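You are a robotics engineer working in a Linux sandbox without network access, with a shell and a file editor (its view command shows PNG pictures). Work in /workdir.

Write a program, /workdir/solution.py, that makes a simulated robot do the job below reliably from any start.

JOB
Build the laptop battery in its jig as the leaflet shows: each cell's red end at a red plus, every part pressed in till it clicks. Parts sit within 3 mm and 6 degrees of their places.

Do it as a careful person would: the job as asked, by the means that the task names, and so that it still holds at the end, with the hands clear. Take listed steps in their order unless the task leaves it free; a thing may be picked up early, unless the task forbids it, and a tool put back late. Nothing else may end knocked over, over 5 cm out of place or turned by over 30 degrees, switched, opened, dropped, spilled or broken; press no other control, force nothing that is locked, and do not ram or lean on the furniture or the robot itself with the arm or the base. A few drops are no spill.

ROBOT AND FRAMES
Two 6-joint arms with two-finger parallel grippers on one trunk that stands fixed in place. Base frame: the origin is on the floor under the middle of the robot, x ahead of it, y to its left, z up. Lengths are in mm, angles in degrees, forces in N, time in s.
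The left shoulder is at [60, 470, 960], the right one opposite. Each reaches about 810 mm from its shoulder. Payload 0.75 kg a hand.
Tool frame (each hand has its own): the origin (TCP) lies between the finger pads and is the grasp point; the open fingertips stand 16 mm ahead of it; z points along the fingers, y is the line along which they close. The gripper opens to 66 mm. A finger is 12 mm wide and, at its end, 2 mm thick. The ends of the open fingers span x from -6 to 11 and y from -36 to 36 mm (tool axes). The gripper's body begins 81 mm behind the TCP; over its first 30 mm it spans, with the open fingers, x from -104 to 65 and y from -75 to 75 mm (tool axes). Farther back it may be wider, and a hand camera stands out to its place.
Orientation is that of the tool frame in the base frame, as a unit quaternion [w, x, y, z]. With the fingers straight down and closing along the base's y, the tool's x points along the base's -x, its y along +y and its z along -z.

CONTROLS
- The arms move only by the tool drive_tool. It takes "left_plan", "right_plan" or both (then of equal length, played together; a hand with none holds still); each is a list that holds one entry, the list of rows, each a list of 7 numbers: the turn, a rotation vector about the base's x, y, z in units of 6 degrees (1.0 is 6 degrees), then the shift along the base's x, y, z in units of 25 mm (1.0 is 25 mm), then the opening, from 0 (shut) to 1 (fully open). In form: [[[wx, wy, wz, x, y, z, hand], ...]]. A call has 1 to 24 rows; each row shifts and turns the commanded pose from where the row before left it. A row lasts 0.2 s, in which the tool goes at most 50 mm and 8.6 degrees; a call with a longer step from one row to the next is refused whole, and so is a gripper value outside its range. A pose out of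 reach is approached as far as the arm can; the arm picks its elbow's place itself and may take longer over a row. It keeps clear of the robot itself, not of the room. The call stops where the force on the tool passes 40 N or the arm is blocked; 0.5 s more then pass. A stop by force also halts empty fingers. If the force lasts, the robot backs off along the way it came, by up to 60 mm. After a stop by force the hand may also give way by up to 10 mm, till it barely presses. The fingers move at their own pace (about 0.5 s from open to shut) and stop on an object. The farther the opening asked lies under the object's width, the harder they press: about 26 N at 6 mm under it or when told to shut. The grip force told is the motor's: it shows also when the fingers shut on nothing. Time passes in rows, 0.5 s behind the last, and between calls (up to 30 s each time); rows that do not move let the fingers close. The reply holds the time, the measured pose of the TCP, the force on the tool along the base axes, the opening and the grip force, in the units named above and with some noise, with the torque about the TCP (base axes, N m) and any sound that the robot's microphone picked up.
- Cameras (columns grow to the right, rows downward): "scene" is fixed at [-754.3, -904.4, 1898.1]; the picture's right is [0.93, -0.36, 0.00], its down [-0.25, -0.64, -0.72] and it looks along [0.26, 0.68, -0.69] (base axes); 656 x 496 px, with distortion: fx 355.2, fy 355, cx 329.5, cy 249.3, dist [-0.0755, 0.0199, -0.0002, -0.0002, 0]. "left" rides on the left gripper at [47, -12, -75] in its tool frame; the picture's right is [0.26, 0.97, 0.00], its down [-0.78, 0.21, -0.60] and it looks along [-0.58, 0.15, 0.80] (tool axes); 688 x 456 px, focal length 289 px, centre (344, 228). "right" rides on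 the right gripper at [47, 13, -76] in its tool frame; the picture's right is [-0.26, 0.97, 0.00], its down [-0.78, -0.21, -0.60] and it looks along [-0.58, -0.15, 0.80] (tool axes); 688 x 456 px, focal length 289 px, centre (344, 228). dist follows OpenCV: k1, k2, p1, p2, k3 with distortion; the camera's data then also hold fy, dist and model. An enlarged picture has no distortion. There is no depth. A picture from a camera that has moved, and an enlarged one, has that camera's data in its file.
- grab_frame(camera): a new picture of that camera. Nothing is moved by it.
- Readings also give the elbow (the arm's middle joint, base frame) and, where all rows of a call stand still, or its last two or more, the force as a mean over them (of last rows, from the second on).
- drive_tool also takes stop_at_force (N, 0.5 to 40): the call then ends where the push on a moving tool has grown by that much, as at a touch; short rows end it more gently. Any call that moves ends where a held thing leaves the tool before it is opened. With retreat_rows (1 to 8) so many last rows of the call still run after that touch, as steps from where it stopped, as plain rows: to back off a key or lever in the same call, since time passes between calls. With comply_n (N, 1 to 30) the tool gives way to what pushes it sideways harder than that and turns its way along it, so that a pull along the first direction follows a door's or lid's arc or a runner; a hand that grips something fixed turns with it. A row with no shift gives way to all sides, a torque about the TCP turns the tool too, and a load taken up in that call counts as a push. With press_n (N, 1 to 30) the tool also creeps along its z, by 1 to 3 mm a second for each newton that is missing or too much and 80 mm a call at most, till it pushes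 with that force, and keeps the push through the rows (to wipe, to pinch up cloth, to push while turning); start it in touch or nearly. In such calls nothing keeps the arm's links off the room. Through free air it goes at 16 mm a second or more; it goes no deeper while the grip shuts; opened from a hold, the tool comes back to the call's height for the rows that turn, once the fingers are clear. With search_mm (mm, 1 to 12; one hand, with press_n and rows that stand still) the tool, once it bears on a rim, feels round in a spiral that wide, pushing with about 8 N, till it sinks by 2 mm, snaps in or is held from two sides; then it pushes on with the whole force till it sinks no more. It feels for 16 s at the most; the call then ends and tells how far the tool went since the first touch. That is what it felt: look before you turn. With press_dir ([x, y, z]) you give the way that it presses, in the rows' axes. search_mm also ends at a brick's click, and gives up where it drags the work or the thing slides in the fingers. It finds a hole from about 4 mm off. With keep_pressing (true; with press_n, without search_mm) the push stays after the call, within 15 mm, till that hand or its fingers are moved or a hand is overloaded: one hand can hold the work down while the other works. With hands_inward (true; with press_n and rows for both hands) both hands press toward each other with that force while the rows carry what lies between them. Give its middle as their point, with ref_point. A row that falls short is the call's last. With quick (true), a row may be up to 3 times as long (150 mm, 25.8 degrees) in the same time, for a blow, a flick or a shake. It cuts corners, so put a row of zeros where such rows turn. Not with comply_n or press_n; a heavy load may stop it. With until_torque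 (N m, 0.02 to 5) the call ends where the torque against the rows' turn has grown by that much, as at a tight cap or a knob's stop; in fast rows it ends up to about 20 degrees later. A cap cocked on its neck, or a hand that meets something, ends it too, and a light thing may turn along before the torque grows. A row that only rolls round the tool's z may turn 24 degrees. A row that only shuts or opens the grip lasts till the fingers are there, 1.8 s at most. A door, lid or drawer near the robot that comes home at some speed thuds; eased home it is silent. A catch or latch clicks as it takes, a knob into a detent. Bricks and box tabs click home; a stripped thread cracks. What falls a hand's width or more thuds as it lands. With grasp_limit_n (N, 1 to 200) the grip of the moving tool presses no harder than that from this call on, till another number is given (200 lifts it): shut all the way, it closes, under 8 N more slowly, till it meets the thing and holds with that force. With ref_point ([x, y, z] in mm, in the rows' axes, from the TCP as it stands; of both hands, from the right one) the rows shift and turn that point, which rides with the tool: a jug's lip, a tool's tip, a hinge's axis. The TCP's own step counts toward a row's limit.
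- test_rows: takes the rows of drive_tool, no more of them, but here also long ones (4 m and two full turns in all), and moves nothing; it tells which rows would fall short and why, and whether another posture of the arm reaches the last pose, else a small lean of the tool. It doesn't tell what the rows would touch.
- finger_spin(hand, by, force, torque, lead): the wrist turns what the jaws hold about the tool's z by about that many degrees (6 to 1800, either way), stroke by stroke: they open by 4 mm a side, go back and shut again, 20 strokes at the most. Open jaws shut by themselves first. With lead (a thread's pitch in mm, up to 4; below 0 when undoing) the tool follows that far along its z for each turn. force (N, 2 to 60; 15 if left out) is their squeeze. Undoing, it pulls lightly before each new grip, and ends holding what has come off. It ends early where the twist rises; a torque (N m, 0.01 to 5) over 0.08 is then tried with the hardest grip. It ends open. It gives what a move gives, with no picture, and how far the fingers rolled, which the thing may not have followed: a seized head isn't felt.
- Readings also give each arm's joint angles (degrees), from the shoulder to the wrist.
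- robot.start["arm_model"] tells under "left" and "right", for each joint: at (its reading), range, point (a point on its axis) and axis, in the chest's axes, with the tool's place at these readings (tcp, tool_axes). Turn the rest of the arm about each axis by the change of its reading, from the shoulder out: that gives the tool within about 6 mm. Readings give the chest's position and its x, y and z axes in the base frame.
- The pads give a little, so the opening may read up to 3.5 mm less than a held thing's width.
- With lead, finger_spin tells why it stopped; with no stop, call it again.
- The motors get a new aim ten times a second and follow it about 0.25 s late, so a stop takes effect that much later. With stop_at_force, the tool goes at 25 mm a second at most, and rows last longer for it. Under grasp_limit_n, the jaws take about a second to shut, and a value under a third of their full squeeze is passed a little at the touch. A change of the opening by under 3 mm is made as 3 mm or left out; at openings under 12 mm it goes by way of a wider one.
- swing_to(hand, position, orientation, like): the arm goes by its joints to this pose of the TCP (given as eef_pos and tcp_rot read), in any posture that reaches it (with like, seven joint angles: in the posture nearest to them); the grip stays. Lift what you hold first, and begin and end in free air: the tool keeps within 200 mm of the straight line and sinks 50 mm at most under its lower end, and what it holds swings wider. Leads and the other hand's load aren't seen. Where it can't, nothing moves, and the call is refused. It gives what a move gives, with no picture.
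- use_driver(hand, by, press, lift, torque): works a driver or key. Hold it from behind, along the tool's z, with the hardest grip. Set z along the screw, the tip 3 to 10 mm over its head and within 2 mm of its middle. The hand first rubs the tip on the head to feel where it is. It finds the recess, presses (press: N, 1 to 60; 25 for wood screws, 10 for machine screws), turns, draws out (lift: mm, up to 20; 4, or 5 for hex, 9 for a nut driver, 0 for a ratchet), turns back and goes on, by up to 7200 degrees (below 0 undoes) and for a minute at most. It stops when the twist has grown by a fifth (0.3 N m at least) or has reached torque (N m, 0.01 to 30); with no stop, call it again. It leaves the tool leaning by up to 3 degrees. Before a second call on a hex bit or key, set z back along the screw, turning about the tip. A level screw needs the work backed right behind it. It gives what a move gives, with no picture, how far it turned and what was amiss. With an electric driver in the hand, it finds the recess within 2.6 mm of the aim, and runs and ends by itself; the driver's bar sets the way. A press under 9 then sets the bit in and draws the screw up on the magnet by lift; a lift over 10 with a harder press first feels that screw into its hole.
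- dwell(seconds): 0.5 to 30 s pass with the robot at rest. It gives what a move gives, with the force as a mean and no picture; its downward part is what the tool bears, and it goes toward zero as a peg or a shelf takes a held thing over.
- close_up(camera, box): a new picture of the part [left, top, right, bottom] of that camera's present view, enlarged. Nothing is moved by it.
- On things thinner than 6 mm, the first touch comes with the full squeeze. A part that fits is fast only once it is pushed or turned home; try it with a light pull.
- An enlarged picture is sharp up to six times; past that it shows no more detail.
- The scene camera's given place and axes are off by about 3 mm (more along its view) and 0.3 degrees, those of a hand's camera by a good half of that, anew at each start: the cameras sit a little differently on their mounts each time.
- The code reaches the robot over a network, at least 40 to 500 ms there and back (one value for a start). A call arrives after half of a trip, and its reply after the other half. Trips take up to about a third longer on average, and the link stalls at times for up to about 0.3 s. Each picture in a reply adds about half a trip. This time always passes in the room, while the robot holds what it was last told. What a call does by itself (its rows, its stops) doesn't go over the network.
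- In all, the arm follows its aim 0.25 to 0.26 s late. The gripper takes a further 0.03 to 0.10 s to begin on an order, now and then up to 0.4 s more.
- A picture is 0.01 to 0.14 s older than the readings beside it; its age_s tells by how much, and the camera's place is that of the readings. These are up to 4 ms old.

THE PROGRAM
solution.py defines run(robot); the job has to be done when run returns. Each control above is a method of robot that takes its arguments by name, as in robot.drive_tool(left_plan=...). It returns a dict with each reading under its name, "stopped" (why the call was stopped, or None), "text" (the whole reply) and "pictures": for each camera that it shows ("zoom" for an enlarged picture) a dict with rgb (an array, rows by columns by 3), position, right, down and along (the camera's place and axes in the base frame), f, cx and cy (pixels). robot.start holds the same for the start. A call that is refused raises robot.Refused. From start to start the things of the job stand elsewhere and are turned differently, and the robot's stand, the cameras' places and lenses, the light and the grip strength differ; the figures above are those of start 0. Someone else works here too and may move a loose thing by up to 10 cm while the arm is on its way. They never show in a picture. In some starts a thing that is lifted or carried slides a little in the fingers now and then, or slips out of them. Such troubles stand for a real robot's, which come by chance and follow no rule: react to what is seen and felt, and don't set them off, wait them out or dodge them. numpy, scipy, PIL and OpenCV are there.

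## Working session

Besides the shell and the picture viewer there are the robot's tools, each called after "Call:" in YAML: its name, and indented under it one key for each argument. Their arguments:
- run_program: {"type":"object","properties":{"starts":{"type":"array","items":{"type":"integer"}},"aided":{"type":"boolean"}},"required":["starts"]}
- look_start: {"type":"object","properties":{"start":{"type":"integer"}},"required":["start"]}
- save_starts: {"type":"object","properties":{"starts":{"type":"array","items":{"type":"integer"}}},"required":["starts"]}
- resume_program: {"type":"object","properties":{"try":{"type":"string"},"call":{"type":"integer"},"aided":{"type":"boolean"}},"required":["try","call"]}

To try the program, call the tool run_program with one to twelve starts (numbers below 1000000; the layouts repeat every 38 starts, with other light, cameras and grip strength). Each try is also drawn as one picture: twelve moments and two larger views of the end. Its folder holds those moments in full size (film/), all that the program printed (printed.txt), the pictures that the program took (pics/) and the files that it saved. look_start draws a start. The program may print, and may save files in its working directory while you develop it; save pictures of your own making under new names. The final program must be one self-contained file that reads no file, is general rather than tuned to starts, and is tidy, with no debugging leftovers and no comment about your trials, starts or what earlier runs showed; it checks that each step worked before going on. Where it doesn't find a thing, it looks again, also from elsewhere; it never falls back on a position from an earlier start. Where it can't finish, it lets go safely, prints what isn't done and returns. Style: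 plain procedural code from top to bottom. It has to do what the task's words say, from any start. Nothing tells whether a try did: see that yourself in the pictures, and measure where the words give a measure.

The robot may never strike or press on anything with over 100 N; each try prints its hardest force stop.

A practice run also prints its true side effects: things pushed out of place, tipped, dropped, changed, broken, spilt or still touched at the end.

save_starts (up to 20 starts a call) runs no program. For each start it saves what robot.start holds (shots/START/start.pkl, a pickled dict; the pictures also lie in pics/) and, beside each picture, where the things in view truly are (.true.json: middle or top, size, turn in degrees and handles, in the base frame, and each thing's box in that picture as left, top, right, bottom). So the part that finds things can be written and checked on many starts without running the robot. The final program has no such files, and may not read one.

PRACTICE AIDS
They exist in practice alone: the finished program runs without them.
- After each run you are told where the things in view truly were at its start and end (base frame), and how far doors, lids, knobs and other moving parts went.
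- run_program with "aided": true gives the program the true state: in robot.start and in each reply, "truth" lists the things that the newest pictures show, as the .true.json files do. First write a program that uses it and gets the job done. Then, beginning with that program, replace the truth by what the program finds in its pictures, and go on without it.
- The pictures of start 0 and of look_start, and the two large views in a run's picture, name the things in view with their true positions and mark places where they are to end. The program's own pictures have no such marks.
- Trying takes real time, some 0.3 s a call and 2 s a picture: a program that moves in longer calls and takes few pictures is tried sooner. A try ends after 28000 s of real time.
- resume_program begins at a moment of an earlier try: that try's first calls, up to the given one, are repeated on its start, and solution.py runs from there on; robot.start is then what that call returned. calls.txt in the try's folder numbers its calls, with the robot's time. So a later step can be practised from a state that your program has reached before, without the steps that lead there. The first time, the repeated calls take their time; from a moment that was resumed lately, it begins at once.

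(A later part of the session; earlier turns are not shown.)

```bash
cd /workdir && cat src/d_vision.py src/e_look.py
```

```text
# ---------------------------------------------------------------- fitting models to pictures

def project(view, X):
    d = apply(inv(view["T"]), X)
    return view["c"] + view["f"] * d[..., :2] / np.maximum(d[..., 2:], 1e-3)


def rays(view, uv):
    uv = (np.asarray(uv, float) - view["c"]) / view["f"]
    return np.concatenate([uv, np.ones(uv.shape[:-1] + (1,))], -1) @ view["T"][:3, :3].T


def on_level(view, uv, z):
    d, eye = rays(view, uv), view["T"][:3, 3]
    return eye + d * ((z - eye[2]) / np.minimum(d[..., 2], -1e-3))[..., None]


def visible(view, X, solids=()):
    """Which points lie in the picture, hidden neither by the solids nor by what covers the view."""
    uv, eye = project(view, X), view["T"][:3, 3]
    ok = (uv > 3).all(1) & (uv < 2 * view["c"] - 4).all(1) & ((X - eye) @ view["T"][:3, 2] > 20)
    ok[ok] = ~hidden(X[ok], eye, view["covers"], 0.3)
    ok[ok] = ~hidden(X[ok], eye, solids)
    return ok


def edge_points(solids, view, step):
    """Points along the edges of the solids that the view shows, with their directions."""
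    e = np.vstack([s["edges"] for s in solids])
    eye = view["T"][:3, 3]
    to_eye = unit(eye - e[:, :2].mean(1))
    f1, f2 = (e[:, 2] * to_eye).sum(1), (e[:, 3] * to_eye).sum(1)
    bend = (e[:, 2] * e[:, 3]).sum(1)
    e = e[np.where((bend > 0.9) & (bend < 0.99999), f1 * f2 < 0, np.maximum(f1, f2) > 0.03)]
    span = e[:, 1] - e[:, 0]
    length, along = np.linalg.norm(span, axis=1), unit(span)
    foot = e[:, 0] + along * np.clip(((eye - e[:, 0]) * along).sum(1), 0, length)[:, None]
    count = np.clip(np.round(length * view["f"] / np.linalg.norm(foot - eye, axis=1) / step), 1, 80).astype(int)
    which = np.repeat(np.arange(len(e)), count)
    share = (np.arange(count.sum()) - (np.cumsum(count) - count)[which] + 0.5) / count[which]
    X = e[which, 0] + span[which] * share[:, None]
    ok = visible(view, X, solids)
    return X[ok], along[which[ok]]


def edge_normals(view, X, along):
    uv = project(view, X)
    t = unit(project(view, X + 0.1 * along) - uv)
    return uv, np.c_[-t[:, 1], t[:, 0]]


def edge_distances(view):
    """For six directions, each pixel's distance from the nearest edge that runs that way."""
    if "distances" not in view["kept"]:
        smooth = cv2.GaussianBlur(view["tone"], (0, 0), 0.6)
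        gx, gy = cv2.Sobel(smooth, -1, 1, 0), cv2.Sobel(smooth, -1, 0, 1)
        channel = (gx ** 2 + gy ** 2).argmax(2)[..., None]
        gx, gy = (np.take_along_axis(g, channel, 2)[..., 0] * 25 for g in (gx, gy))
        edges = cv2.Canny(gx.astype(np.int16), gy.astype(np.int16), 30, 55, L2gradient=True) > 0
        angle = np.arctan2(gy, gx)
        masks = [edges & (np.abs(np.sin(angle - k * np.pi / 6)) < 0.42) for k in range(6)]
        view["kept"]["distances"] = np.stack([cv2.distanceTransform((~m).astype(np.uint8), cv2.DIST_L2, 3)
                                              for m in masks]).clip(0, 99).astype(np.float16)
    return view["kept"]["distances"]


def edge_candidates(view, uv, normal, reach, most=4):
    """For each point the offsets along its normal of the strongest colour steps, and how strong they are."""
    offsets = np.arange(-reach - 2, reach + 3)
    tangent = np.c_[normal[:, 1], -normal[:, 0]]
    profile = 0
    for aside in (-2, -1, 0, 1, 2):
        at = ((uv + aside * tangent)[:, None] + normal[:, None] * offsets[:, None]).astype(np.float32)
        profile = profile + cv2.remap(view["tone"], at, None, cv2.INTER_LINEAR, borderMode=cv2.BORDER_REPLICATE) / 5
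    g = np.linalg.norm(profile[:, 2:] - profile[:, :-2], axis=2)
    before, here, after = g[:, :-2], g[:, 1:-1], g[:, 2:]
    peak = np.where((here >= before) & (here > after), here, 0)
    best = np.argsort(-peak, 1)[:, :most]
    fine = 0.5 * (before - after) / np.minimum(before - 2 * here + after, -1e-6)
    strength = np.take_along_axis(peak, best, 1) ** 2
    return best - reach + np.clip(np.take_along_axis(fine, best, 1), -0.5, 0.5), strength / (strength + 1.0)


def scatter_search(solids, views, cov, tries):
    """Of many small moves drawn at random, the one that lays the solids' edges best on the pictures' edges."""
    rng = np.random.default_rng(0)
    spread = np.linalg.cholesky(cov).T
    parents, sets = np.zeros((1, 6)), []

    def pixels(view, X, d):
        P = apply((inv(view["T"]) @ pose_of(d)), X).astype(np.float32)
        return P[..., :2] * (np.float32(view["f"]) / np.maximum(P[..., 2:], 1)) + view["c"].astype(np.float32)

    for view in views:
        X, along = edge_points(solids, view, 6.0)
        pick = rng.permutation(len(X))[:300 // len(views)]
        if len(pick) > 8:
            normal = edge_normals(view, X[pick], along[pick])[1]
            way = np.round(np.arctan2(normal[:, 1], normal[:, 0]) * 6 / np.pi).astype(int) % 6
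            sway = np.linalg.norm(pixels(view, X[pick], spread) - pixels(view, X[pick], parents), axis=0).mean()
            sets.append((view, X[pick], way, edge_distances(view), sway))
    for share in (1.0, 0.4, 0.18, 0.08) if sets else ():
        draws = parents[rng.integers(len(parents), size=tries)] + rng.normal(size=(tries, 6)) * share
        draws[:len(parents)] = parents
        score = -0.004 * (draws ** 2).sum(1)
        for view, X, way, distance, sway in sets:
            uv = np.round(pixels(view, X, draws @ spread)).astype(np.int32)
            h, w = distance.shape[1:]
            inside = (uv >= 0).all(2) & (uv[..., 0] < w) & (uv[..., 1] < h)
            miss = distance[way, uv[..., 1].clip(0, h - 1), uv[..., 0].clip(0, w - 1)].astype(np.float32)
            width = max(1.2, 0.3 * share * sway)
            score += np.where(inside, 1 / (1 + (miss / width) ** 2), 0.2).mean(1) / len(sets)
        parents = draws[np.argsort(-score)[:max(3, int(40 * share))]]
    return parents[0] @ spread


def seen_in(view, T):
    """The same view, told in the frame T."""
    back = inv(T)
    return {**view, "T": back @ view["T"], "covers": moved(view["covers"], back)}


def fit(solids, views, T, cov, tries=800):
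    """Fit a model's pose to the pictures, starting from T, which is in doubt by cov in the model's own frame.

    Tells the pose, its covariance, the share of the visible edges that were found and how many points were tried."""
    views = [seen_in(view, T) for view in views]
    d = scatter_search(solids, views, cov, tries) if tries else np.zeros(6)
    prior = np.linalg.inv(cov)
    share, seen, A = 0.0, 0, prior
    for reach, widths in ((7, (3, 2.5, 2)), (5, (2, 1.5, 1.2)), (3, (1.2, 1, 0.9, 0.9))):
        placed, rows = moved(solids, pose_of(d)), []
        for view in views:
            X, along = edge_points(placed, view, 5.0)
            if len(X):
                uv, normal = edge_normals(view, X, along)
                G = np.stack([((project(view, X + 0.01 * e) - uv) * normal).sum(1) / 0.01 for e in np.eye(3)], 1)
                rows.append((np.c_[np.cross(X - d[3:], G), G], *edge_candidates(view, uv, normal, reach)))
        if not rows:
            break
        J, offset, strength = (np.vstack(part) for part in zip(*rows))
        step = np.zeros(6)
        for width in widths:
            weight = strength * np.exp(-0.5 * ((offset - (J @ step)[:, None]) / width) ** 2)
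            weight /= weight.sum(1, keepdims=True) + 0.1
            A = 0.15 * (J.T * weight.sum(1)) @ J + prior
            step = np.linalg.solve(A, 0.15 * J.T @ (weight * offset).sum(1) - prior @ d)
        d = np.r_[turn_of(turn(step[:3]) @ turn(d[:3])), d[3:] + step[3:]]
        close = np.abs(offset - (J @ step)[:, None]) < 1.2
        share, seen = float(((strength * close).max(1) > 0.15).mean()), len(J)
    return {"T": T @ pose_of(d), "cov": np.linalg.inv(A), "share": share, "seen": seen, "surprise": d @ prior @ d}


# ---------------------------------------------------------------- getting about

DOWN = euler("Y", 180)


def placed(parts):
    return [solid for part in parts for solid in moved(KINDS[part["kind"]]["solids"], part["T"])]


def load_solids(arm):
    """What the hand holds, in the tool's frame."""
    return moved(KINDS[arm["holds"]["kind"]]["solids"], arm["grasp"]) if arm["holds"] else []


def link_solids(arm, q):
    """The upper arm and the forearm."""
    T = base_pose(arm)
    axes = link_axes(arm, q + arm["errors"][6:12])[0][:2]
    joints = arm["shoulder"] + np.cumsum(np.vstack([np.zeros(3), axes * arm["lengths"][:2, None]]), 0)
    side = unit(np.cross(*axes))
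    rings = [circle(55, 4) @ (side, np.cross(side, axis)) for axis in axes]
    return moved([loft(a + r, b + r, False) for a, b, r in zip(joints, joints[1:], rings)], T)


def arm_solids(arm):
    return moved(finger_solids(arm["width"]) + BODY, tool_pose(arm)) + link_solids(arm, arm["q"])


def lying(arm):
    """The parts whose places are known and that are in no hand."""
    return [part for part in arm["parts"] if part is not arm["holds"] and part is not arm["other"]["holds"]]


def scenery(arm, but=None):
    stand = moved(STAND, base_pose(arm))
    return TABLE + FIXTURES + SHELL + stand + placed(part for part in lying(arm) if part is not but)


def surroundings(arm):
    """All that the hand must keep clear of."""
    other = arm["other"]
    return scenery(arm) + arm_solids(other) + moved(load_solids(other), tool_pose(other))


def hand_points(arm):
    return np.vstack([skin(finger_solids(arm["width"]) + load_solids(arm), 9), skin(BODY, 24)])


def travel(robot, arm, goal):
    """Go through free air to the joint angles goal, by a raised or drawn-back way if the direct one is not clear.

    Tells whether the hand got there."""
    points, around, ends = hand_points(arm), surroundings(arm), np.array([arm["q"], goal])
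    end_poses = tool_pose(arm, ends)
    end_room = clearance(apply(end_poses, points), around, 25).min(1)
    best = None
    for back, lift in [(back, lift) for back in (0, 70, 140) for lift in (0, 3, 6, 10, 15, 22, 30)]:
        drawn = np.clip(joints_for(arm, backed(end_poses, back)), arm["low"], arm["high"]) if back else ends
        corners = np.vstack([ends[0], drawn[0], drawn - (0, lift, 0, 0, 0, 0), drawn[1], goal])
        path = np.vstack([np.linspace(a, b, 2 + int(np.abs(b - a) @ (9, 9, 8, 4, 4, 4) / 36))[1:]
                          for a, b in zip(corners, corners[1:]) if np.any(a != b)] or [goal])
        poses = tool_pose(arm, path)
        room = clearance(apply(poses, points), around, 25).min(1)
        from_ends = np.linalg.norm(poses[:, None, :3, 3] - end_poses[:, :3, 3], axis=2)
        lack = (np.minimum((end_room - 1 + 0.15 * from_ends).min(1), 22) - room).max()
        if best is None or lack < best[0]:
            best = lack, room.min(), path
        if lack <= 0:
            break
    trace("travel", arm, best, end_room, back, lift)
    if best[1] < min(end_room[0] - 2, max(end_room[1], 1) - 2, 6):
        return False
    follow(robot, arm, best[2])
    return gap(tool_pose(arm), end_poses[1])[0] < 15


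def park(robot, arm):
    side = np.sign(arm["shoulder"][1])
    goal = backward(arm, frame(DOWN, arm["shoulder"] + (260, 20 * side, 20)))
    if np.abs(arm["q"] - goal)[:3].max() > 6:
        goal[5] = arm["q"][5].clip(-90, 90)
        travel(robot, arm, goal)


# ---------------------------------------------------------------- looking

def camera_pose(arm, q=None, errors=None):
    return tool_pose(arm, q, errors) @ arm["mount"]


def view_of(picture, T, covers, gains=(1, 1, 1)):
    tone = cv2.GaussianBlur(np.sqrt(picture["rgb"] * np.float32(gains) + 8), (0, 0), 0.6)
    return {"rgb": picture["rgb"], "tone": tone, "f": picture["f"], "c": np.array([picture["cx"], picture["cy"]]),
            "T": T, "covers": covers, "kept": {}}


def measure_mount(arm, picture):
    """Find from the fingers in a picture how the camera truly sits on the hand."""
    u, _, v = np.linalg.svd(np.array([picture["right"], picture["down"], picture["along"]]).T)
    given = inv(forward(arm, arm["q"])) @ frame(u @ v, picture["position"])
    fingers = moved(finger_solids(arm["width"]), inv(given))
    found = fit(fingers, [view_of(picture, np.eye(4), [])], np.eye(4), doubt(0.15, 1.8))
    trace("mount", arm, found)
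    if found["share"] >= arm.get("mount_share", 0):
        arm["mount"], arm["mount_share"] = given @ inv(found["T"]), found["share"]
    arm["lens"] = {"f": picture["f"], "c": np.array([picture["cx"], picture["cy"]])}


def take_view(robot, arm):
    """A new picture from the hand's camera, placed where the arm believes the camera to be."""
    reply = robot.grab_frame(camera=arm["hand"])
    listen(arm, reply)
    keep = np.exp(-np.abs(arm["q"] - arm["seen_at"]).sum() / 50)
    fading = np.r_[np.ones(12), np.full(6, keep)]
    arm["errors"], arm["doubt"] = arm["errors"] * fading, arm["doubt"] * np.outer(fading, fading)
    arm["doubt"][12:, 12:] += (1.02 - keep ** 2) * DRIFT
    arm["seen_at"] = arm["q"]
    return placed_view(arm, view_of(reply["pictures"][arm["hand"]], None, [], arm["gains"]))


def placed_view(arm, view):
    own = moved(finger_solids(arm["width"]), tool_pose(arm))
    return {**view, "T": camera_pose(arm), "covers": own + arm_solids(arm["other"]), "q": arm["q"]}


def sway(arm):
    """How each of the arm's errors moves the scene before its camera."""
    others = camera_pose(arm, errors=arm["errors"] + 1e-4 * np.eye(18))
    return numbers_of(camera_pose(arm) @ inv(others)).T / 1e-4


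def learn(arm, found):
    """Correct the arm's errors by where a picture shows the jig."""
    truly = inv(found["T"]) @ camera_pose(arm)
    before, P = arm["errors"], arm["doubt"]
    for _ in range(3):
        H = sway(arm)
        C = H @ P @ H.T
        K = P @ H.T @ np.linalg.inv(C)
        arm["errors"] = before + K @ (numbers_of(camera_pose(arm) @ inv(truly)) + H @ (arm["errors"] - before))
    arm["doubt"] = P - K @ (C - found["cov"]) @ K.T


def look(robot, arm):
    """Take a picture and sharpen the arm's knowledge of its place by the jig and the board in it."""
    view = take_view(robot, arm)
    H = sway(arm)
    cov = H @ arm["doubt"] @ H.T
    covered = {**view, "covers": view["covers"] + placed(arm["parts"])}
    found = fit(SHELL + FIXTURES, [covered], np.eye(4), cov, 800 if cov[3:, 3:].trace() > 4 else 0)
    trace("look", arm, view, found)
    if found["seen"] > 40 and found["share"] > 0.5 and found["surprise"] < 45:
        learn(arm, found)
    carry(arm)
    return placed_view(arm, view)


def find_jig(arm, view):
    """The first fix, from the six red pluses in the shell. Tells whether it was found."""
    r, g, b = np.moveaxis(view["rgb"].astype(float), 2, 0)
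    _, _, stats, centres = cv2.connectedComponentsWithStats(((r > 1.6 * g + 10) & (r > 1.6 * b + 10)).astype(np.uint8))
    spots = on_level(view, centres[(stats[:, 4] > 5) & (stats[:, 4] < 400)], 3)
    guesses = {}
    for a in spots:
        for c in spots:
            d = c - a
            if abs(np.linalg.norm(d) - 71) < 11 and d[1] > abs(d[0]):
                R = euler("Z", np.degrees(np.arctan2(-d[0], d[1])))
                for plus in PLUSES:
                    T = frame(R, a - R @ plus)
                    miss = np.linalg.norm(apply(T, PLUSES)[:, None] - spots, axis=2).min(1)
                    guesses[tuple(np.round(T[:2, 3] / 12))] = (np.clip(1 - miss / 12, 0, 1).sum(), T)
    best = sorted((guess for guess in guesses.values() if guess[0] > 2.5), key=lambda guess: -guess[0])[:3]
    fits = [fit(SHELL + FIXTURES, [view], T, doubt((3, 3, 1.5), (2, 3, 9)), 2500) for _, T in best]
    found = max(fits, key=lambda f: f["share"], default=None)
    trace("jig", arm, view, found)
    if not found or found["share"] < 0.55 or found["seen"] < 200:
        return False
    learn(arm, found)
    balance(arm, placed_view(arm, view))
    return True


def balance(arm, view):
    """Take the camera's colour cast out of its further pictures, by the colour that the board has in this one."""
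    X = np.array([(x, y, 0.5) for x in range(-95, 186, 10) for y in range(-300, 301, 10)])
    u, v = project(view, X[visible(view, X, FIXTURES + OUTLINE)]).astype(int).T
    seen = view["rgb"][v, u] + 4.0
    seen = seen[seen.max(1) < 255]
    if len(seen) > 50:
        arm["gains"] = BOARD_COLOUR / np.median(seen / seen[:, 1:2], 0)


def look_pose(arm, points, distances, avoid=(), face=UP, leans=(0, 18, 36)):
    """Joint angles near the present ones from which the camera sees these points well, or None.

    The line of sight keeps away from those of the views in avoid, and shows a face with this normal or its back."""
    points = np.array(points, float).reshape(-1, 3)
    middle = points.mean(0)
    ways = [(way, lean) for lean in leans for way in range(0, 360 if lean else 1, 45)]
    tilts = turn(np.array([np.radians(lean) * euler("Z", way)[0] for way, lean in ways]))
    R = (tilts[:, None] @ euler("Z", np.arange(0, 360, 20)[:, None]) @ DOWN).reshape(-1, 3, 3)
    eye = {**arm["lens"], "T": arm["mount"]}
    aims = unit(rays(eye, eye["c"] * [(1, 0.3), (1, 0.5)]))
    T = np.concatenate([frame(R, middle - R @ (arm["mount"][:3, 3] + far * aim)) for far in distances for aim in aims])
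    q = joints_for(arm, T)
    sight = unit(middle - apply(T, arm["mount"][:3, 3]))
    cost = strain(arm, q) + np.abs(q - arm["q"]) @ (1, 1, 1, 0.6, 0.6, 0.5) / 200 + 2 * (1 + sight[:, 2])
    cost += np.repeat(np.arange(len(distances)), 2 * len(R)) * 0.4 + 12 * np.clip(0.52 - np.abs(sight @ face), 0, 1)
    for view in avoid:
        apart = np.degrees(np.arccos(np.clip(sight @ unit(middle - view["T"][:3, 3]), -1, 1)))
        cost += 3 * np.clip(1 - apart / 32, 0, 1)
    T, q, cost = (a[np.isfinite(cost)] for a in (T, q, cost))
    if not len(q):
        return None
    eye["covers"] = finger_solids(arm["width"]) + load_solids(arm)
    rough = (points[None] + np.vstack([np.eye(3)[:2], -np.eye(3)[:2]])[:, None] * 7).reshape(-1, 3)
    cost += 6 * (1 - visible(eye, apply(inv(T), rough).reshape(-1, 3)).reshape(len(T), -1).mean(1))
    hand, around, other = hand_points(arm), surroundings(arm), arm_solids(arm["other"])
    for i in np.argsort(cost)[:150]:
        blocked = hidden(points, apply(T[i], arm["mount"][:3, 3]), other).mean()
        if blocked < 0.3 and clearance(apply(T[i], hand), around, 20).min() > 16:
            return q[i]
    return None


def look_at(robot, arm, points, distances, avoid=(), face=UP):
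    """A view of these points by this arm, or None if it cannot get one."""
    park(robot, arm["other"])
    q = look_pose(arm, points, distances, avoid, face)
    if q is None:
        return None
    if arm["opening"] < WIDEST:
        set_fingers(robot, arm, WIDEST)
    return look(robot, arm) if travel(robot, arm, q) else None


def look_from_nearer(robot, arms, points, distances, avoid=(), face=UP):
    """A view of these points by the nearer arm, else by the other one."""
    for arm in sorted(arms, key=lambda arm: reach_to(arm, np.mean(points, 0))):
        view = look_at(robot, arm, points, distances, avoid, face)
        if view:
            return view
    return None


def get_bearings(robot, arm):
    """Find the jig, and learn the arm's errors from views of it from several sides. Tells whether it was found."""
    park(robot, arm["other"])
    for x, y in ((0, 0), (0, 110), (0, -110), (60, 0), (-60, 0), (60, 150), (60, -150), (-60, 150), (-60, -150)):
        q = look_pose(arm, PLUSES + (x, y, 0), (300, 260), leans=(0, 15))
        if q is not None and travel(robot, arm, q):
            measure_mount(arm, robot.grab_frame(camera=arm["hand"])["pictures"][arm["hand"]])
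            if find_jig(arm, take_view(robot, arm)):
                break
    else:
        return False
    if arm["other"]["doubt"][3, 3] > 1000:
        arm["other"]["errors"][:6] = arm["errors"][:6]
    views = []
    for y, far in ((0, 230), (60, 180), (-60, 180), (0, 190)):
        view = look_at(robot, arm, PLUSES * (1, 0.5, 1) + (0, y, 0), (far, far + 50), views[-2:])
        if view:
            views.append(view)
            note_parts(arm, views)
    return True
```

```bash
cd /workdir && cat src/f_find.py
```

```text
# ---------------------------------------------------------------- finding the parts

def on_board(X, margin=0):
    return (np.abs(X[..., 0] - 45) < 150 + margin) & (np.abs(X[..., 1]) < 320 + margin)


def ground_level(X):
    return np.where(on_board(X), 0.0, -8.0)


def colours(view):
    """Each pixel's kind of colour, with what the hands and the jig account for marked as covered.

    The sheen on a cell has the colour of the mat, so it counts as green only where the board hides the mat."""
    if "colours" not in view["kept"]:
        h, w = view["tone"].shape[:2]
        X = on_level(view, np.stack(np.meshgrid(np.arange(1.5, w, 4), np.arange(1.5, h, 4)), -1), 0).reshape(-1, 3)
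        near = np.abs(X[:, :2]).max(1) < 330

        def pixels(mask):
            return cv2.resize(mask.astype(np.uint8).reshape(-(-h // 4), -1), (w, h)) > 0

        def shade(solids, where):
            mask = np.zeros(len(X), bool)
            mask[where] = hidden(X[where], view["T"][:3, 3], solids, 1.0)
            return pixels(mask)

        r, g, b = np.moveaxis(view["tone"] ** 2 - 4, 2, 0)
        r, b = r / g, b / g
        green = (b < 0.92) & (r < np.where(pixels(on_board(X, -8)), 0.88, 0.67))
        grey = (np.abs(r - 1.03) < 0.12) & (b > 0.78) & (b < 1.08)
        orange = np.where(g > 210, (r > 0.94) & (b < 0.79), (r > 1.05) & (b < 0.74))
        kinds = np.select([green, (r > 1.5) & (b > 0.68), orange, (r + b > 2.12) & (b > 1.12) & (b > r),
                           grey & (g > 135), grey, r < 0.91], range(7), OTHER)
        kinds[(kinds == DARK) & shade(OUTLINE, near) | (kinds == LIGHT) & shade(FIXTURES[1:], near)] = COVERED
        kinds[shade(view["covers"], slice(None))] = COVERED
        view["kept"]["colours"] = np.pad(kinds.astype(np.uint8), 1, constant_values=COVERED)
    return view["kept"]["colours"]


def paint_match(kind, views, T):
    """For poses T of a part: how well the pictures show its colours (-1 to 1), and what share of them is in view."""
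    paint = KINDS[kind]["paint"]
    wanted = paint[:, 6].astype(int)
    marks = np.eye(9) * 2 - 1
    marks[:, COVERED] = marks[:LIGHT, LIGHT] = marks[:, OTHER] = marks[LIGHT, DARK] = marks[GROUND, :GROUND] = 0
    marks[GROUND, KINDS[kind]["key"]] = -1
    X, normals = apply(T, paint[:, :3]), paint[:, 3:6] @ np.swapaxes(T[..., :3, :3], -1, -2)
    total, count, facing_any, shown_any = 0, 3, False, False
    for view in views:
        picture = colours(view)
        uv = np.round(project(view, X) + 1).clip(0, np.array(picture.shape[::-1]) - 1).astype(int)
        seen = picture[uv[..., 1], uv[..., 0]]
        slant = (normals * unit(view["T"][:3, 3] - X)).sum(-1)
        weight = np.where(wanted == GROUND, 0.6 * (np.abs(slant) < 0.55), np.clip(2 * slant - 0.4, 0, 1))
        total = total + (weight * marks[wanted, seen]).sum(-1)
        count = count + (weight * np.where(seen == COVERED, 0.15, 1)).sum(-1)
        facing_any, shown_any = facing_any | (weight > 0.5), shown_any | (weight > 0.3) & (seen != COVERED)
    return total / count, (shown_any & facing_any).sum(-1) / np.maximum(facing_any.sum(-1), 1)


def rest_poses(kind, roll, places, floor=-8.0):
    """Poses of a part that lies rolled this way at places (x, y, heading): flat, or tipped over the board's edge."""
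    size = np.abs(euler("Y", roll)) @ KINDS[kind]["half"] * (0.01 if kind == "cell" else 1, 1, 1)
    feet = np.array([(x, y, 0) for x in (-1, 0, 1) for y in np.linspace(-1, 1, 7)]) * size
    steps = np.linspace(-1, 1, 9)
    slopes = np.array([(x, y, 0) for x in steps for y in steps]) * np.minimum(8 / size, 0.6)
    heading = euler("Z", places[:, 2:])
    ground = np.maximum(ground_level(apply(frame(heading, places), feet)), floor)
    heights = (ground[:, None] - slopes @ feet.T).max(2) + 0.2 * np.abs(slopes).sum(1)
    tilt = turn(np.arctan(np.cross(slopes[heights.argmin(1)], UP)))
    return frame(heading @ tilt @ euler("Y", roll), np.c_[places[:, :2], heights.min(1) + size[2]])


def rough_pose(kind, views, spot, roll, floor):
    """The pose near a spot, lying rolled this way, at which a part's colours match the pictures best."""
    rng = np.random.default_rng(0)
    reach = 0.6 * KINDS[kind]["half"][1] + 4
    best = np.array([(*spot[:2], 0)])
    for share in (1, 0.25, 0.12, 0.06, 0.04):
        tries = 1500 if share == 1 else 500
        places = best[rng.integers(len(best), size=tries)]
        slides = rng.normal(size=(tries, 1)) * reach * (rng.random((tries, 1)) < 0.4)
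        places = places + euler("Z", places[:, 2:])[:, :, 1] * slides + np.outer(rng.random(tries) < 0.2, (0, 0, 180))
        places = np.vstack([best, places + rng.normal(size=(tries, 3)) * share * (reach, reach, 120 * share ** 0.3)])
        T = rest_poses(kind, roll, places, floor)
        score = paint_match(kind, views, T)[0]
        order = np.argsort(-score)
        best = places[order[:12]]
    return score[order[0]], T[order[0]]


def fit_part(kind, views, T, cov, others=(), tries=600):
    """Fit a part's edges to the pictures and judge the result by its edges and its colours."""
    around = FIXTURES + SHELL + placed(others)
    near = [s for s in around if np.abs(s["corners"].mean(0) - T[:3, 3]).max() < np.ptp(s["corners"], axis=0).max() + 140]
    if kind == "cell":
        cov = cov * np.outer(*[(1, 0.01, 1, 1, 1, 1)] * 2)
    found = fit(KINDS[kind]["solids"], [{**v, "covers": v["covers"] + near} for v in views], T, cov, tries)
    found["paint"], found["shown"] = paint_match(kind, views, found["T"])
    found["good"] = found["paint"] > 0.4 and found["share"] > (0.72 if kind == "connector" else 0.55) and found["seen"] > 20
    return found


def merit(found):
    return found["share"] + found["paint"] / 2


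def identify(kind, views, spot, others):
    """The best fit of a part of this kind near a spot, however it lies there, on the table or on something."""
    raised = clearance(np.array([(*spot[:2], 4)]), OUTLINE + placed(others))[0] < 4
    guesses = [rough_pose(kind, views, spot, roll, floor)
               for roll in KINDS[kind]["rolls"] for floor in ((3, 12, 20) if raised else (-8,))]
    guesses.sort(key=lambda guess: -guess[0])
    fits = []
    for score, T in guesses[:3]:
        if score > max(0.25, guesses[0][0] - 0.25):
            found = fit_part(kind, views, T, doubt((4, 9, 4), 2.5), others)
            fits.append(fit_part(kind, views, found["T"], doubt((4, 9, 4), 2.5), others))
    return max(fits, key=merit, default=None)


def print_evidence(kind, views, T, others):
    """Above zero if the views show print where it belongs on a part that lies at T, below zero if that place is blank."""
    middle, long, short, normal = (np.array(a, float) for a in KINDS[kind]["print"])
    u, v = np.meshgrid(*(np.linspace(-1, 1, int(4 * np.linalg.norm(a))) for a in (long, short)))
    shading = np.stack([np.ones_like(u), u, v, u * u, u * v, v * v], -1).reshape(-1, 6)
    evidence = 0.0
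    for pose in T @ KINDS[kind]["same"]:
        X = apply(pose, middle + u[..., None] * long + v[..., None] * short)
        for view in views:
            sight = view["T"][:3, 3] - X.mean((0, 1))
            if (unit(sight) @ pose[:3, :3] @ normal > 0.33 and np.linalg.norm(sight) < 320
                    and visible(view, X[::3, ::3].reshape(-1, 3), FIXTURES + TABLE + SHELL + placed(others)).mean() > 0.9):
                tone = cv2.remap(view["tone"][..., 0], project(view, X).astype(np.float32), None, cv2.INTER_LINEAR).ravel()
                grain = np.abs(tone - shading @ np.linalg.lstsq(shading, tone, rcond=None)[0]).mean() / tone.mean()
                trace("grain", kind, grain)
                evidence += np.clip(np.log(grain / 0.013 + 1e-6), -1, 2)
    return evidence


def in_zone(arm, X):
    """Which points lie over that part of the table on which the arms work."""
    x, y, _ = np.moveaxis(apply(inv(base_pose(arm)), X), -1, 0)
    return (x > 230) & (x < 690) & (np.abs(y) < 620) & (np.abs(X[..., 1]) < 540)


def well_seen(view, X):
    sight = X - view["T"][:3, 3]
    far = np.linalg.norm(sight, axis=1)
    return (far < 480) & (-sight[:, 2] > 0.5 * far)


def spots_of(arm, kind, view):
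    """Places on the table where a picture shows a patch of a part's main colour, the largest first."""
    half = np.sort(KINDS[kind]["half"])
    mask = cv2.morphologyEx((colours(view) == KINDS[kind]["key"]).astype(np.uint8), cv2.MORPH_OPEN, np.ones((2, 2)))
    _, _, stats, centres = cv2.connectedComponentsWithStats(mask)
    X = on_level(view, centres[1:] - 1, 6)
    area = stats[1:, 4] * ((X - view["T"][:3, 3]) @ view["T"][:3, 2] / view["f"]) ** 2 / (4 * half[1] * half[2])
    ok = (area > 0.05) & (area < 3.5) & well_seen(view, X) & in_zone(arm, X)
    return X[ok][np.argsort(-area[ok])]


def missing(parts):
    return [kind for kind, count in COUNTS.items() if sum(part["kind"] == kind for part in parts) < count]


def forget(parts, part):
    parts[:] = [each for each in parts if each is not part]


def note_parts(arm, views, false=(), thorough=False):
    """Bring the list of parts up to date with the last of these views. Tells the places that deserve a closer look.

    A part is not listed again at a place where one in false was, and a plainer kind displaces a less plain one. The
    shell's gleam has the connector's colour, so only a thorough search looks for that in the shell."""
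    parts, view, hints = arm["parts"], views[-1], []
    for part in lying(arm):
        paint, shown = paint_match(part["kind"], [view], part["T"])
        if not part["seated"] and paint < 0 and shown > 0.8 and well_seen(view, part["T"][None, :3, 3])[0]:
            trace("gone", part, paint)
            forget(parts, part)
    for kind in missing(parts):
        half, plainer = KINDS[kind]["half"], list(COUNTS)[:list(COUNTS).index(kind) + 1]
        spots = spots_of(arm, kind, view)
        if kind == "connector" and not thorough:
            spots = spots[clearance(spots, OUTLINE) > 8]
        for spot in spots[:8]:
            known = placed([part for part in parts if part["seated"] or part["kind"] in plainer]
                           + [part for part in false if part["kind"] == kind])
            if kind not in missing(parts) or clearance(spot[None], known)[0] < 3:
                continue
            earlier = [v for v in views[:-1] if visible(v, spot[None] + UP * 4)[0] and well_seen(v, spot[None])[0]]
            found = identify(kind, earlier[-2:] + [view], spot, parts)
            trace("spot", kind, spot, found)
            if not found or found["paint"] < 0.3 or found["share"] < 0.4 and found["seen"] > 20:
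                continue
            if not in_zone(arm, found["T"][:3, 3]) or np.linalg.norm(found["T"][:3, 3] - spot) > half[1] + 25:
                continue
            core = apply(found["T"], np.outer(np.linspace(-0.9, 0.9, 15), (0, half[1], 0)))
            if found["good"] and found["shown"] > 0.8 and clearance(core, FIXTURES[1:] + known).min() > 0.4 * half.min():
                new = {"kind": kind, "T": found["T"], "seated": False, "cov": None}
                for part in lying(arm):
                    if not part["seated"] and clearance(np.r_[part["T"][:2, 3], found["T"][2, 3]], placed([new])) < 0:
                        forget(parts, part)
                parts.append(new)
            else:
                hints.append((kind, found["T"][:3, 3]))
    return hints


def loose(parts, kind):
    return [part for part in parts if part["kind"] == kind and not part["seated"]]


def others(arm, part):
    return [each for each in arm["parts"] if each is not part]


def misfit(part, seat):
    """How far the ends or the top of a part lie from where they would be in this seat."""
    kind = KINDS[part["kind"]]
    marks = kind["half"] * np.array([(0, -1, 0), (0, 1, 0), (0, 0, 1)])
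    return np.linalg.norm(apply(part["T"] @ kind["same"], marks) - apply(seat, marks), axis=2).max(1).min()


def search(robot, arms, kind, near, false):
    """Look over the table, outward from a place, for the missing parts; once more and closer for one of this kind."""
    arm, parts = arms[0], arms[0]["parts"]
    grid = np.array([(x, y, 5) for x in range(-220, 331, 55) for y in range(-495, 496, 55)], float)
    square = np.array([(x, y, 0) for x in (-1, 1) for y in (-1, 1)])
    for far in (270, 190):
        targets, hints, followed, views, last = grid[in_zone(arm, grid)], [], [], [], near
        while missing(parts) and (hints or len(targets)):
            if hints:
                name, spot = hints.pop(0)
                if name not in missing(parts) or any(np.linalg.norm(spot - done) < 30 for done in followed):
                    continue
                followed.append(spot)
                size = KINDS[name]["half"][1]
                view = look_from_nearer(robot, arms, spot + square * 0.7 * size, np.add((150, 210), size), views[-1:])
            else:
                i = np.argmin(np.linalg.norm(targets - near, axis=1) + np.linalg.norm(targets - last, axis=1))
                last, group = targets[i], targets[np.linalg.norm(targets - targets[i], axis=1) < far / 3]
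                targets = np.delete(targets, i, axis=0)
                view = look_from_nearer(robot, arms, group, (far, far + 60))
            trace("search", arm, view, len(targets))
            if view:
                views = views[-4:] + [view]
                hints += note_parts(arm, views, false, far < 200)
                shown = visible(view, (targets[:, None] + square * 30).reshape(-1, 3)).reshape(-1, 4).all(1)
                targets = targets[~(shown & well_seen(view, targets))]
        if loose(parts, kind):
            return
        false = ()


def inspect(robot, arms, part, seat):
    """Look at a part closely from several sides to learn just how it lies. If it is not there, strike it off the list."""
    name, kind, arm = part["kind"], KINDS[part["kind"]], arms[0]
    views, rest, length = [], others(arm, part), kind["half"][1]
    part["cov"] = None
    while len(views) < (3 if part["cov"] is None else 5):
        face = part["T"][:3, :3] @ kind["print"][3] if "print" in kind else UP
        points = apply(part["T"], np.outer((-1, 0, 1), (0, length, 0)))
        view = look_from_nearer(robot, arms, points, np.add((135, 170, 230), 0.6 * length), views, face)
        if not view:
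            break
        views.append(view)
        found = fit_part(name, views[-3:], part["T"], doubt(3, 2), rest)
        if not found["good"] or found["share"] < 0.78:
            anew = identify(name, views[-3:], part["T"][:3, 3], rest)
            found = anew if anew and merit(anew) > merit(found) else found
        trace("seen", arm, view, found, part)
        if not found["good"] or clearance(found["T"][:3, 3], placed(rest)) < 0:
            if found["paint"] < 0 and found["shown"] > 0.7:
                break
            continue
        part["T"], part["cov"], evidence = found["T"], found["cov"], np.inf
        if "print" in kind:
            flip = frame(kind["flip"])
            evidence = np.subtract(*(print_evidence(name, views, T, rest) for T in (part["T"], part["T"] @ flip)))
            trace("evidence", evidence)
            if evidence < (-1.5 if misfit(part, seat) < 3 else 0):
                part["T"] = part["T"] @ flip
        if misfit(part, seat) < 3 or len(views) > 1 and abs(evidence) > 1.5:
            break
    if part["cov"] is None:
        forget(arm["parts"], part)
    for count in range(len(views)):
        note_parts(arm, views[:count + 1])


def in_seat(robot, arms, part, seat, clicked):
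    """Whether a close look shows a part in the seat it was laid in. After a click it need only not show it empty."""
    kind = KINDS[part["kind"]]
    if misfit(part, seat) > 4:
        return False
    points = apply(seat, np.outer((-1, 0, 1), (0, kind["half"][1], 0)))
    view = look_from_nearer(robot, arms, points, np.add((135, 170, 230), 0.6 * kind["half"][1]))
    if not view:
        return clicked
    found = fit_part(part["kind"], [view], part["T"], doubt(1, 0.8), others(arms[0], part))
    trace("seen", arms[0], view, found, part)
    if clicked:
        return found["paint"] > -0.1 or found["shown"] < 0.3
    if found["good"] and found["share"] > 0.75:
        part["T"] = found["T"]
        return True
    return False


def find_part(robot, arms, kind, seat, near):
    """The loose part of this kind that lies nearest to a place, exactly known, or None if none can be found."""
    parts, false = arms[0]["parts"], []
    for _ in range(8):
        if kind in missing(parts):
            search(robot, arms, kind, near, false)
        part = min(loose(parts, kind), key=lambda part: np.linalg.norm(part["T"][:3, 3] - near), default=None)
        if part is None or part["cov"] is not None:
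            return part
        inspect(robot, arms, part, seat)
        near = part["T"][:3, 3]
        if part["cov"] is None:
            false.append(part)
        elif any(part is each for each in parts):
            return part
    return None
```

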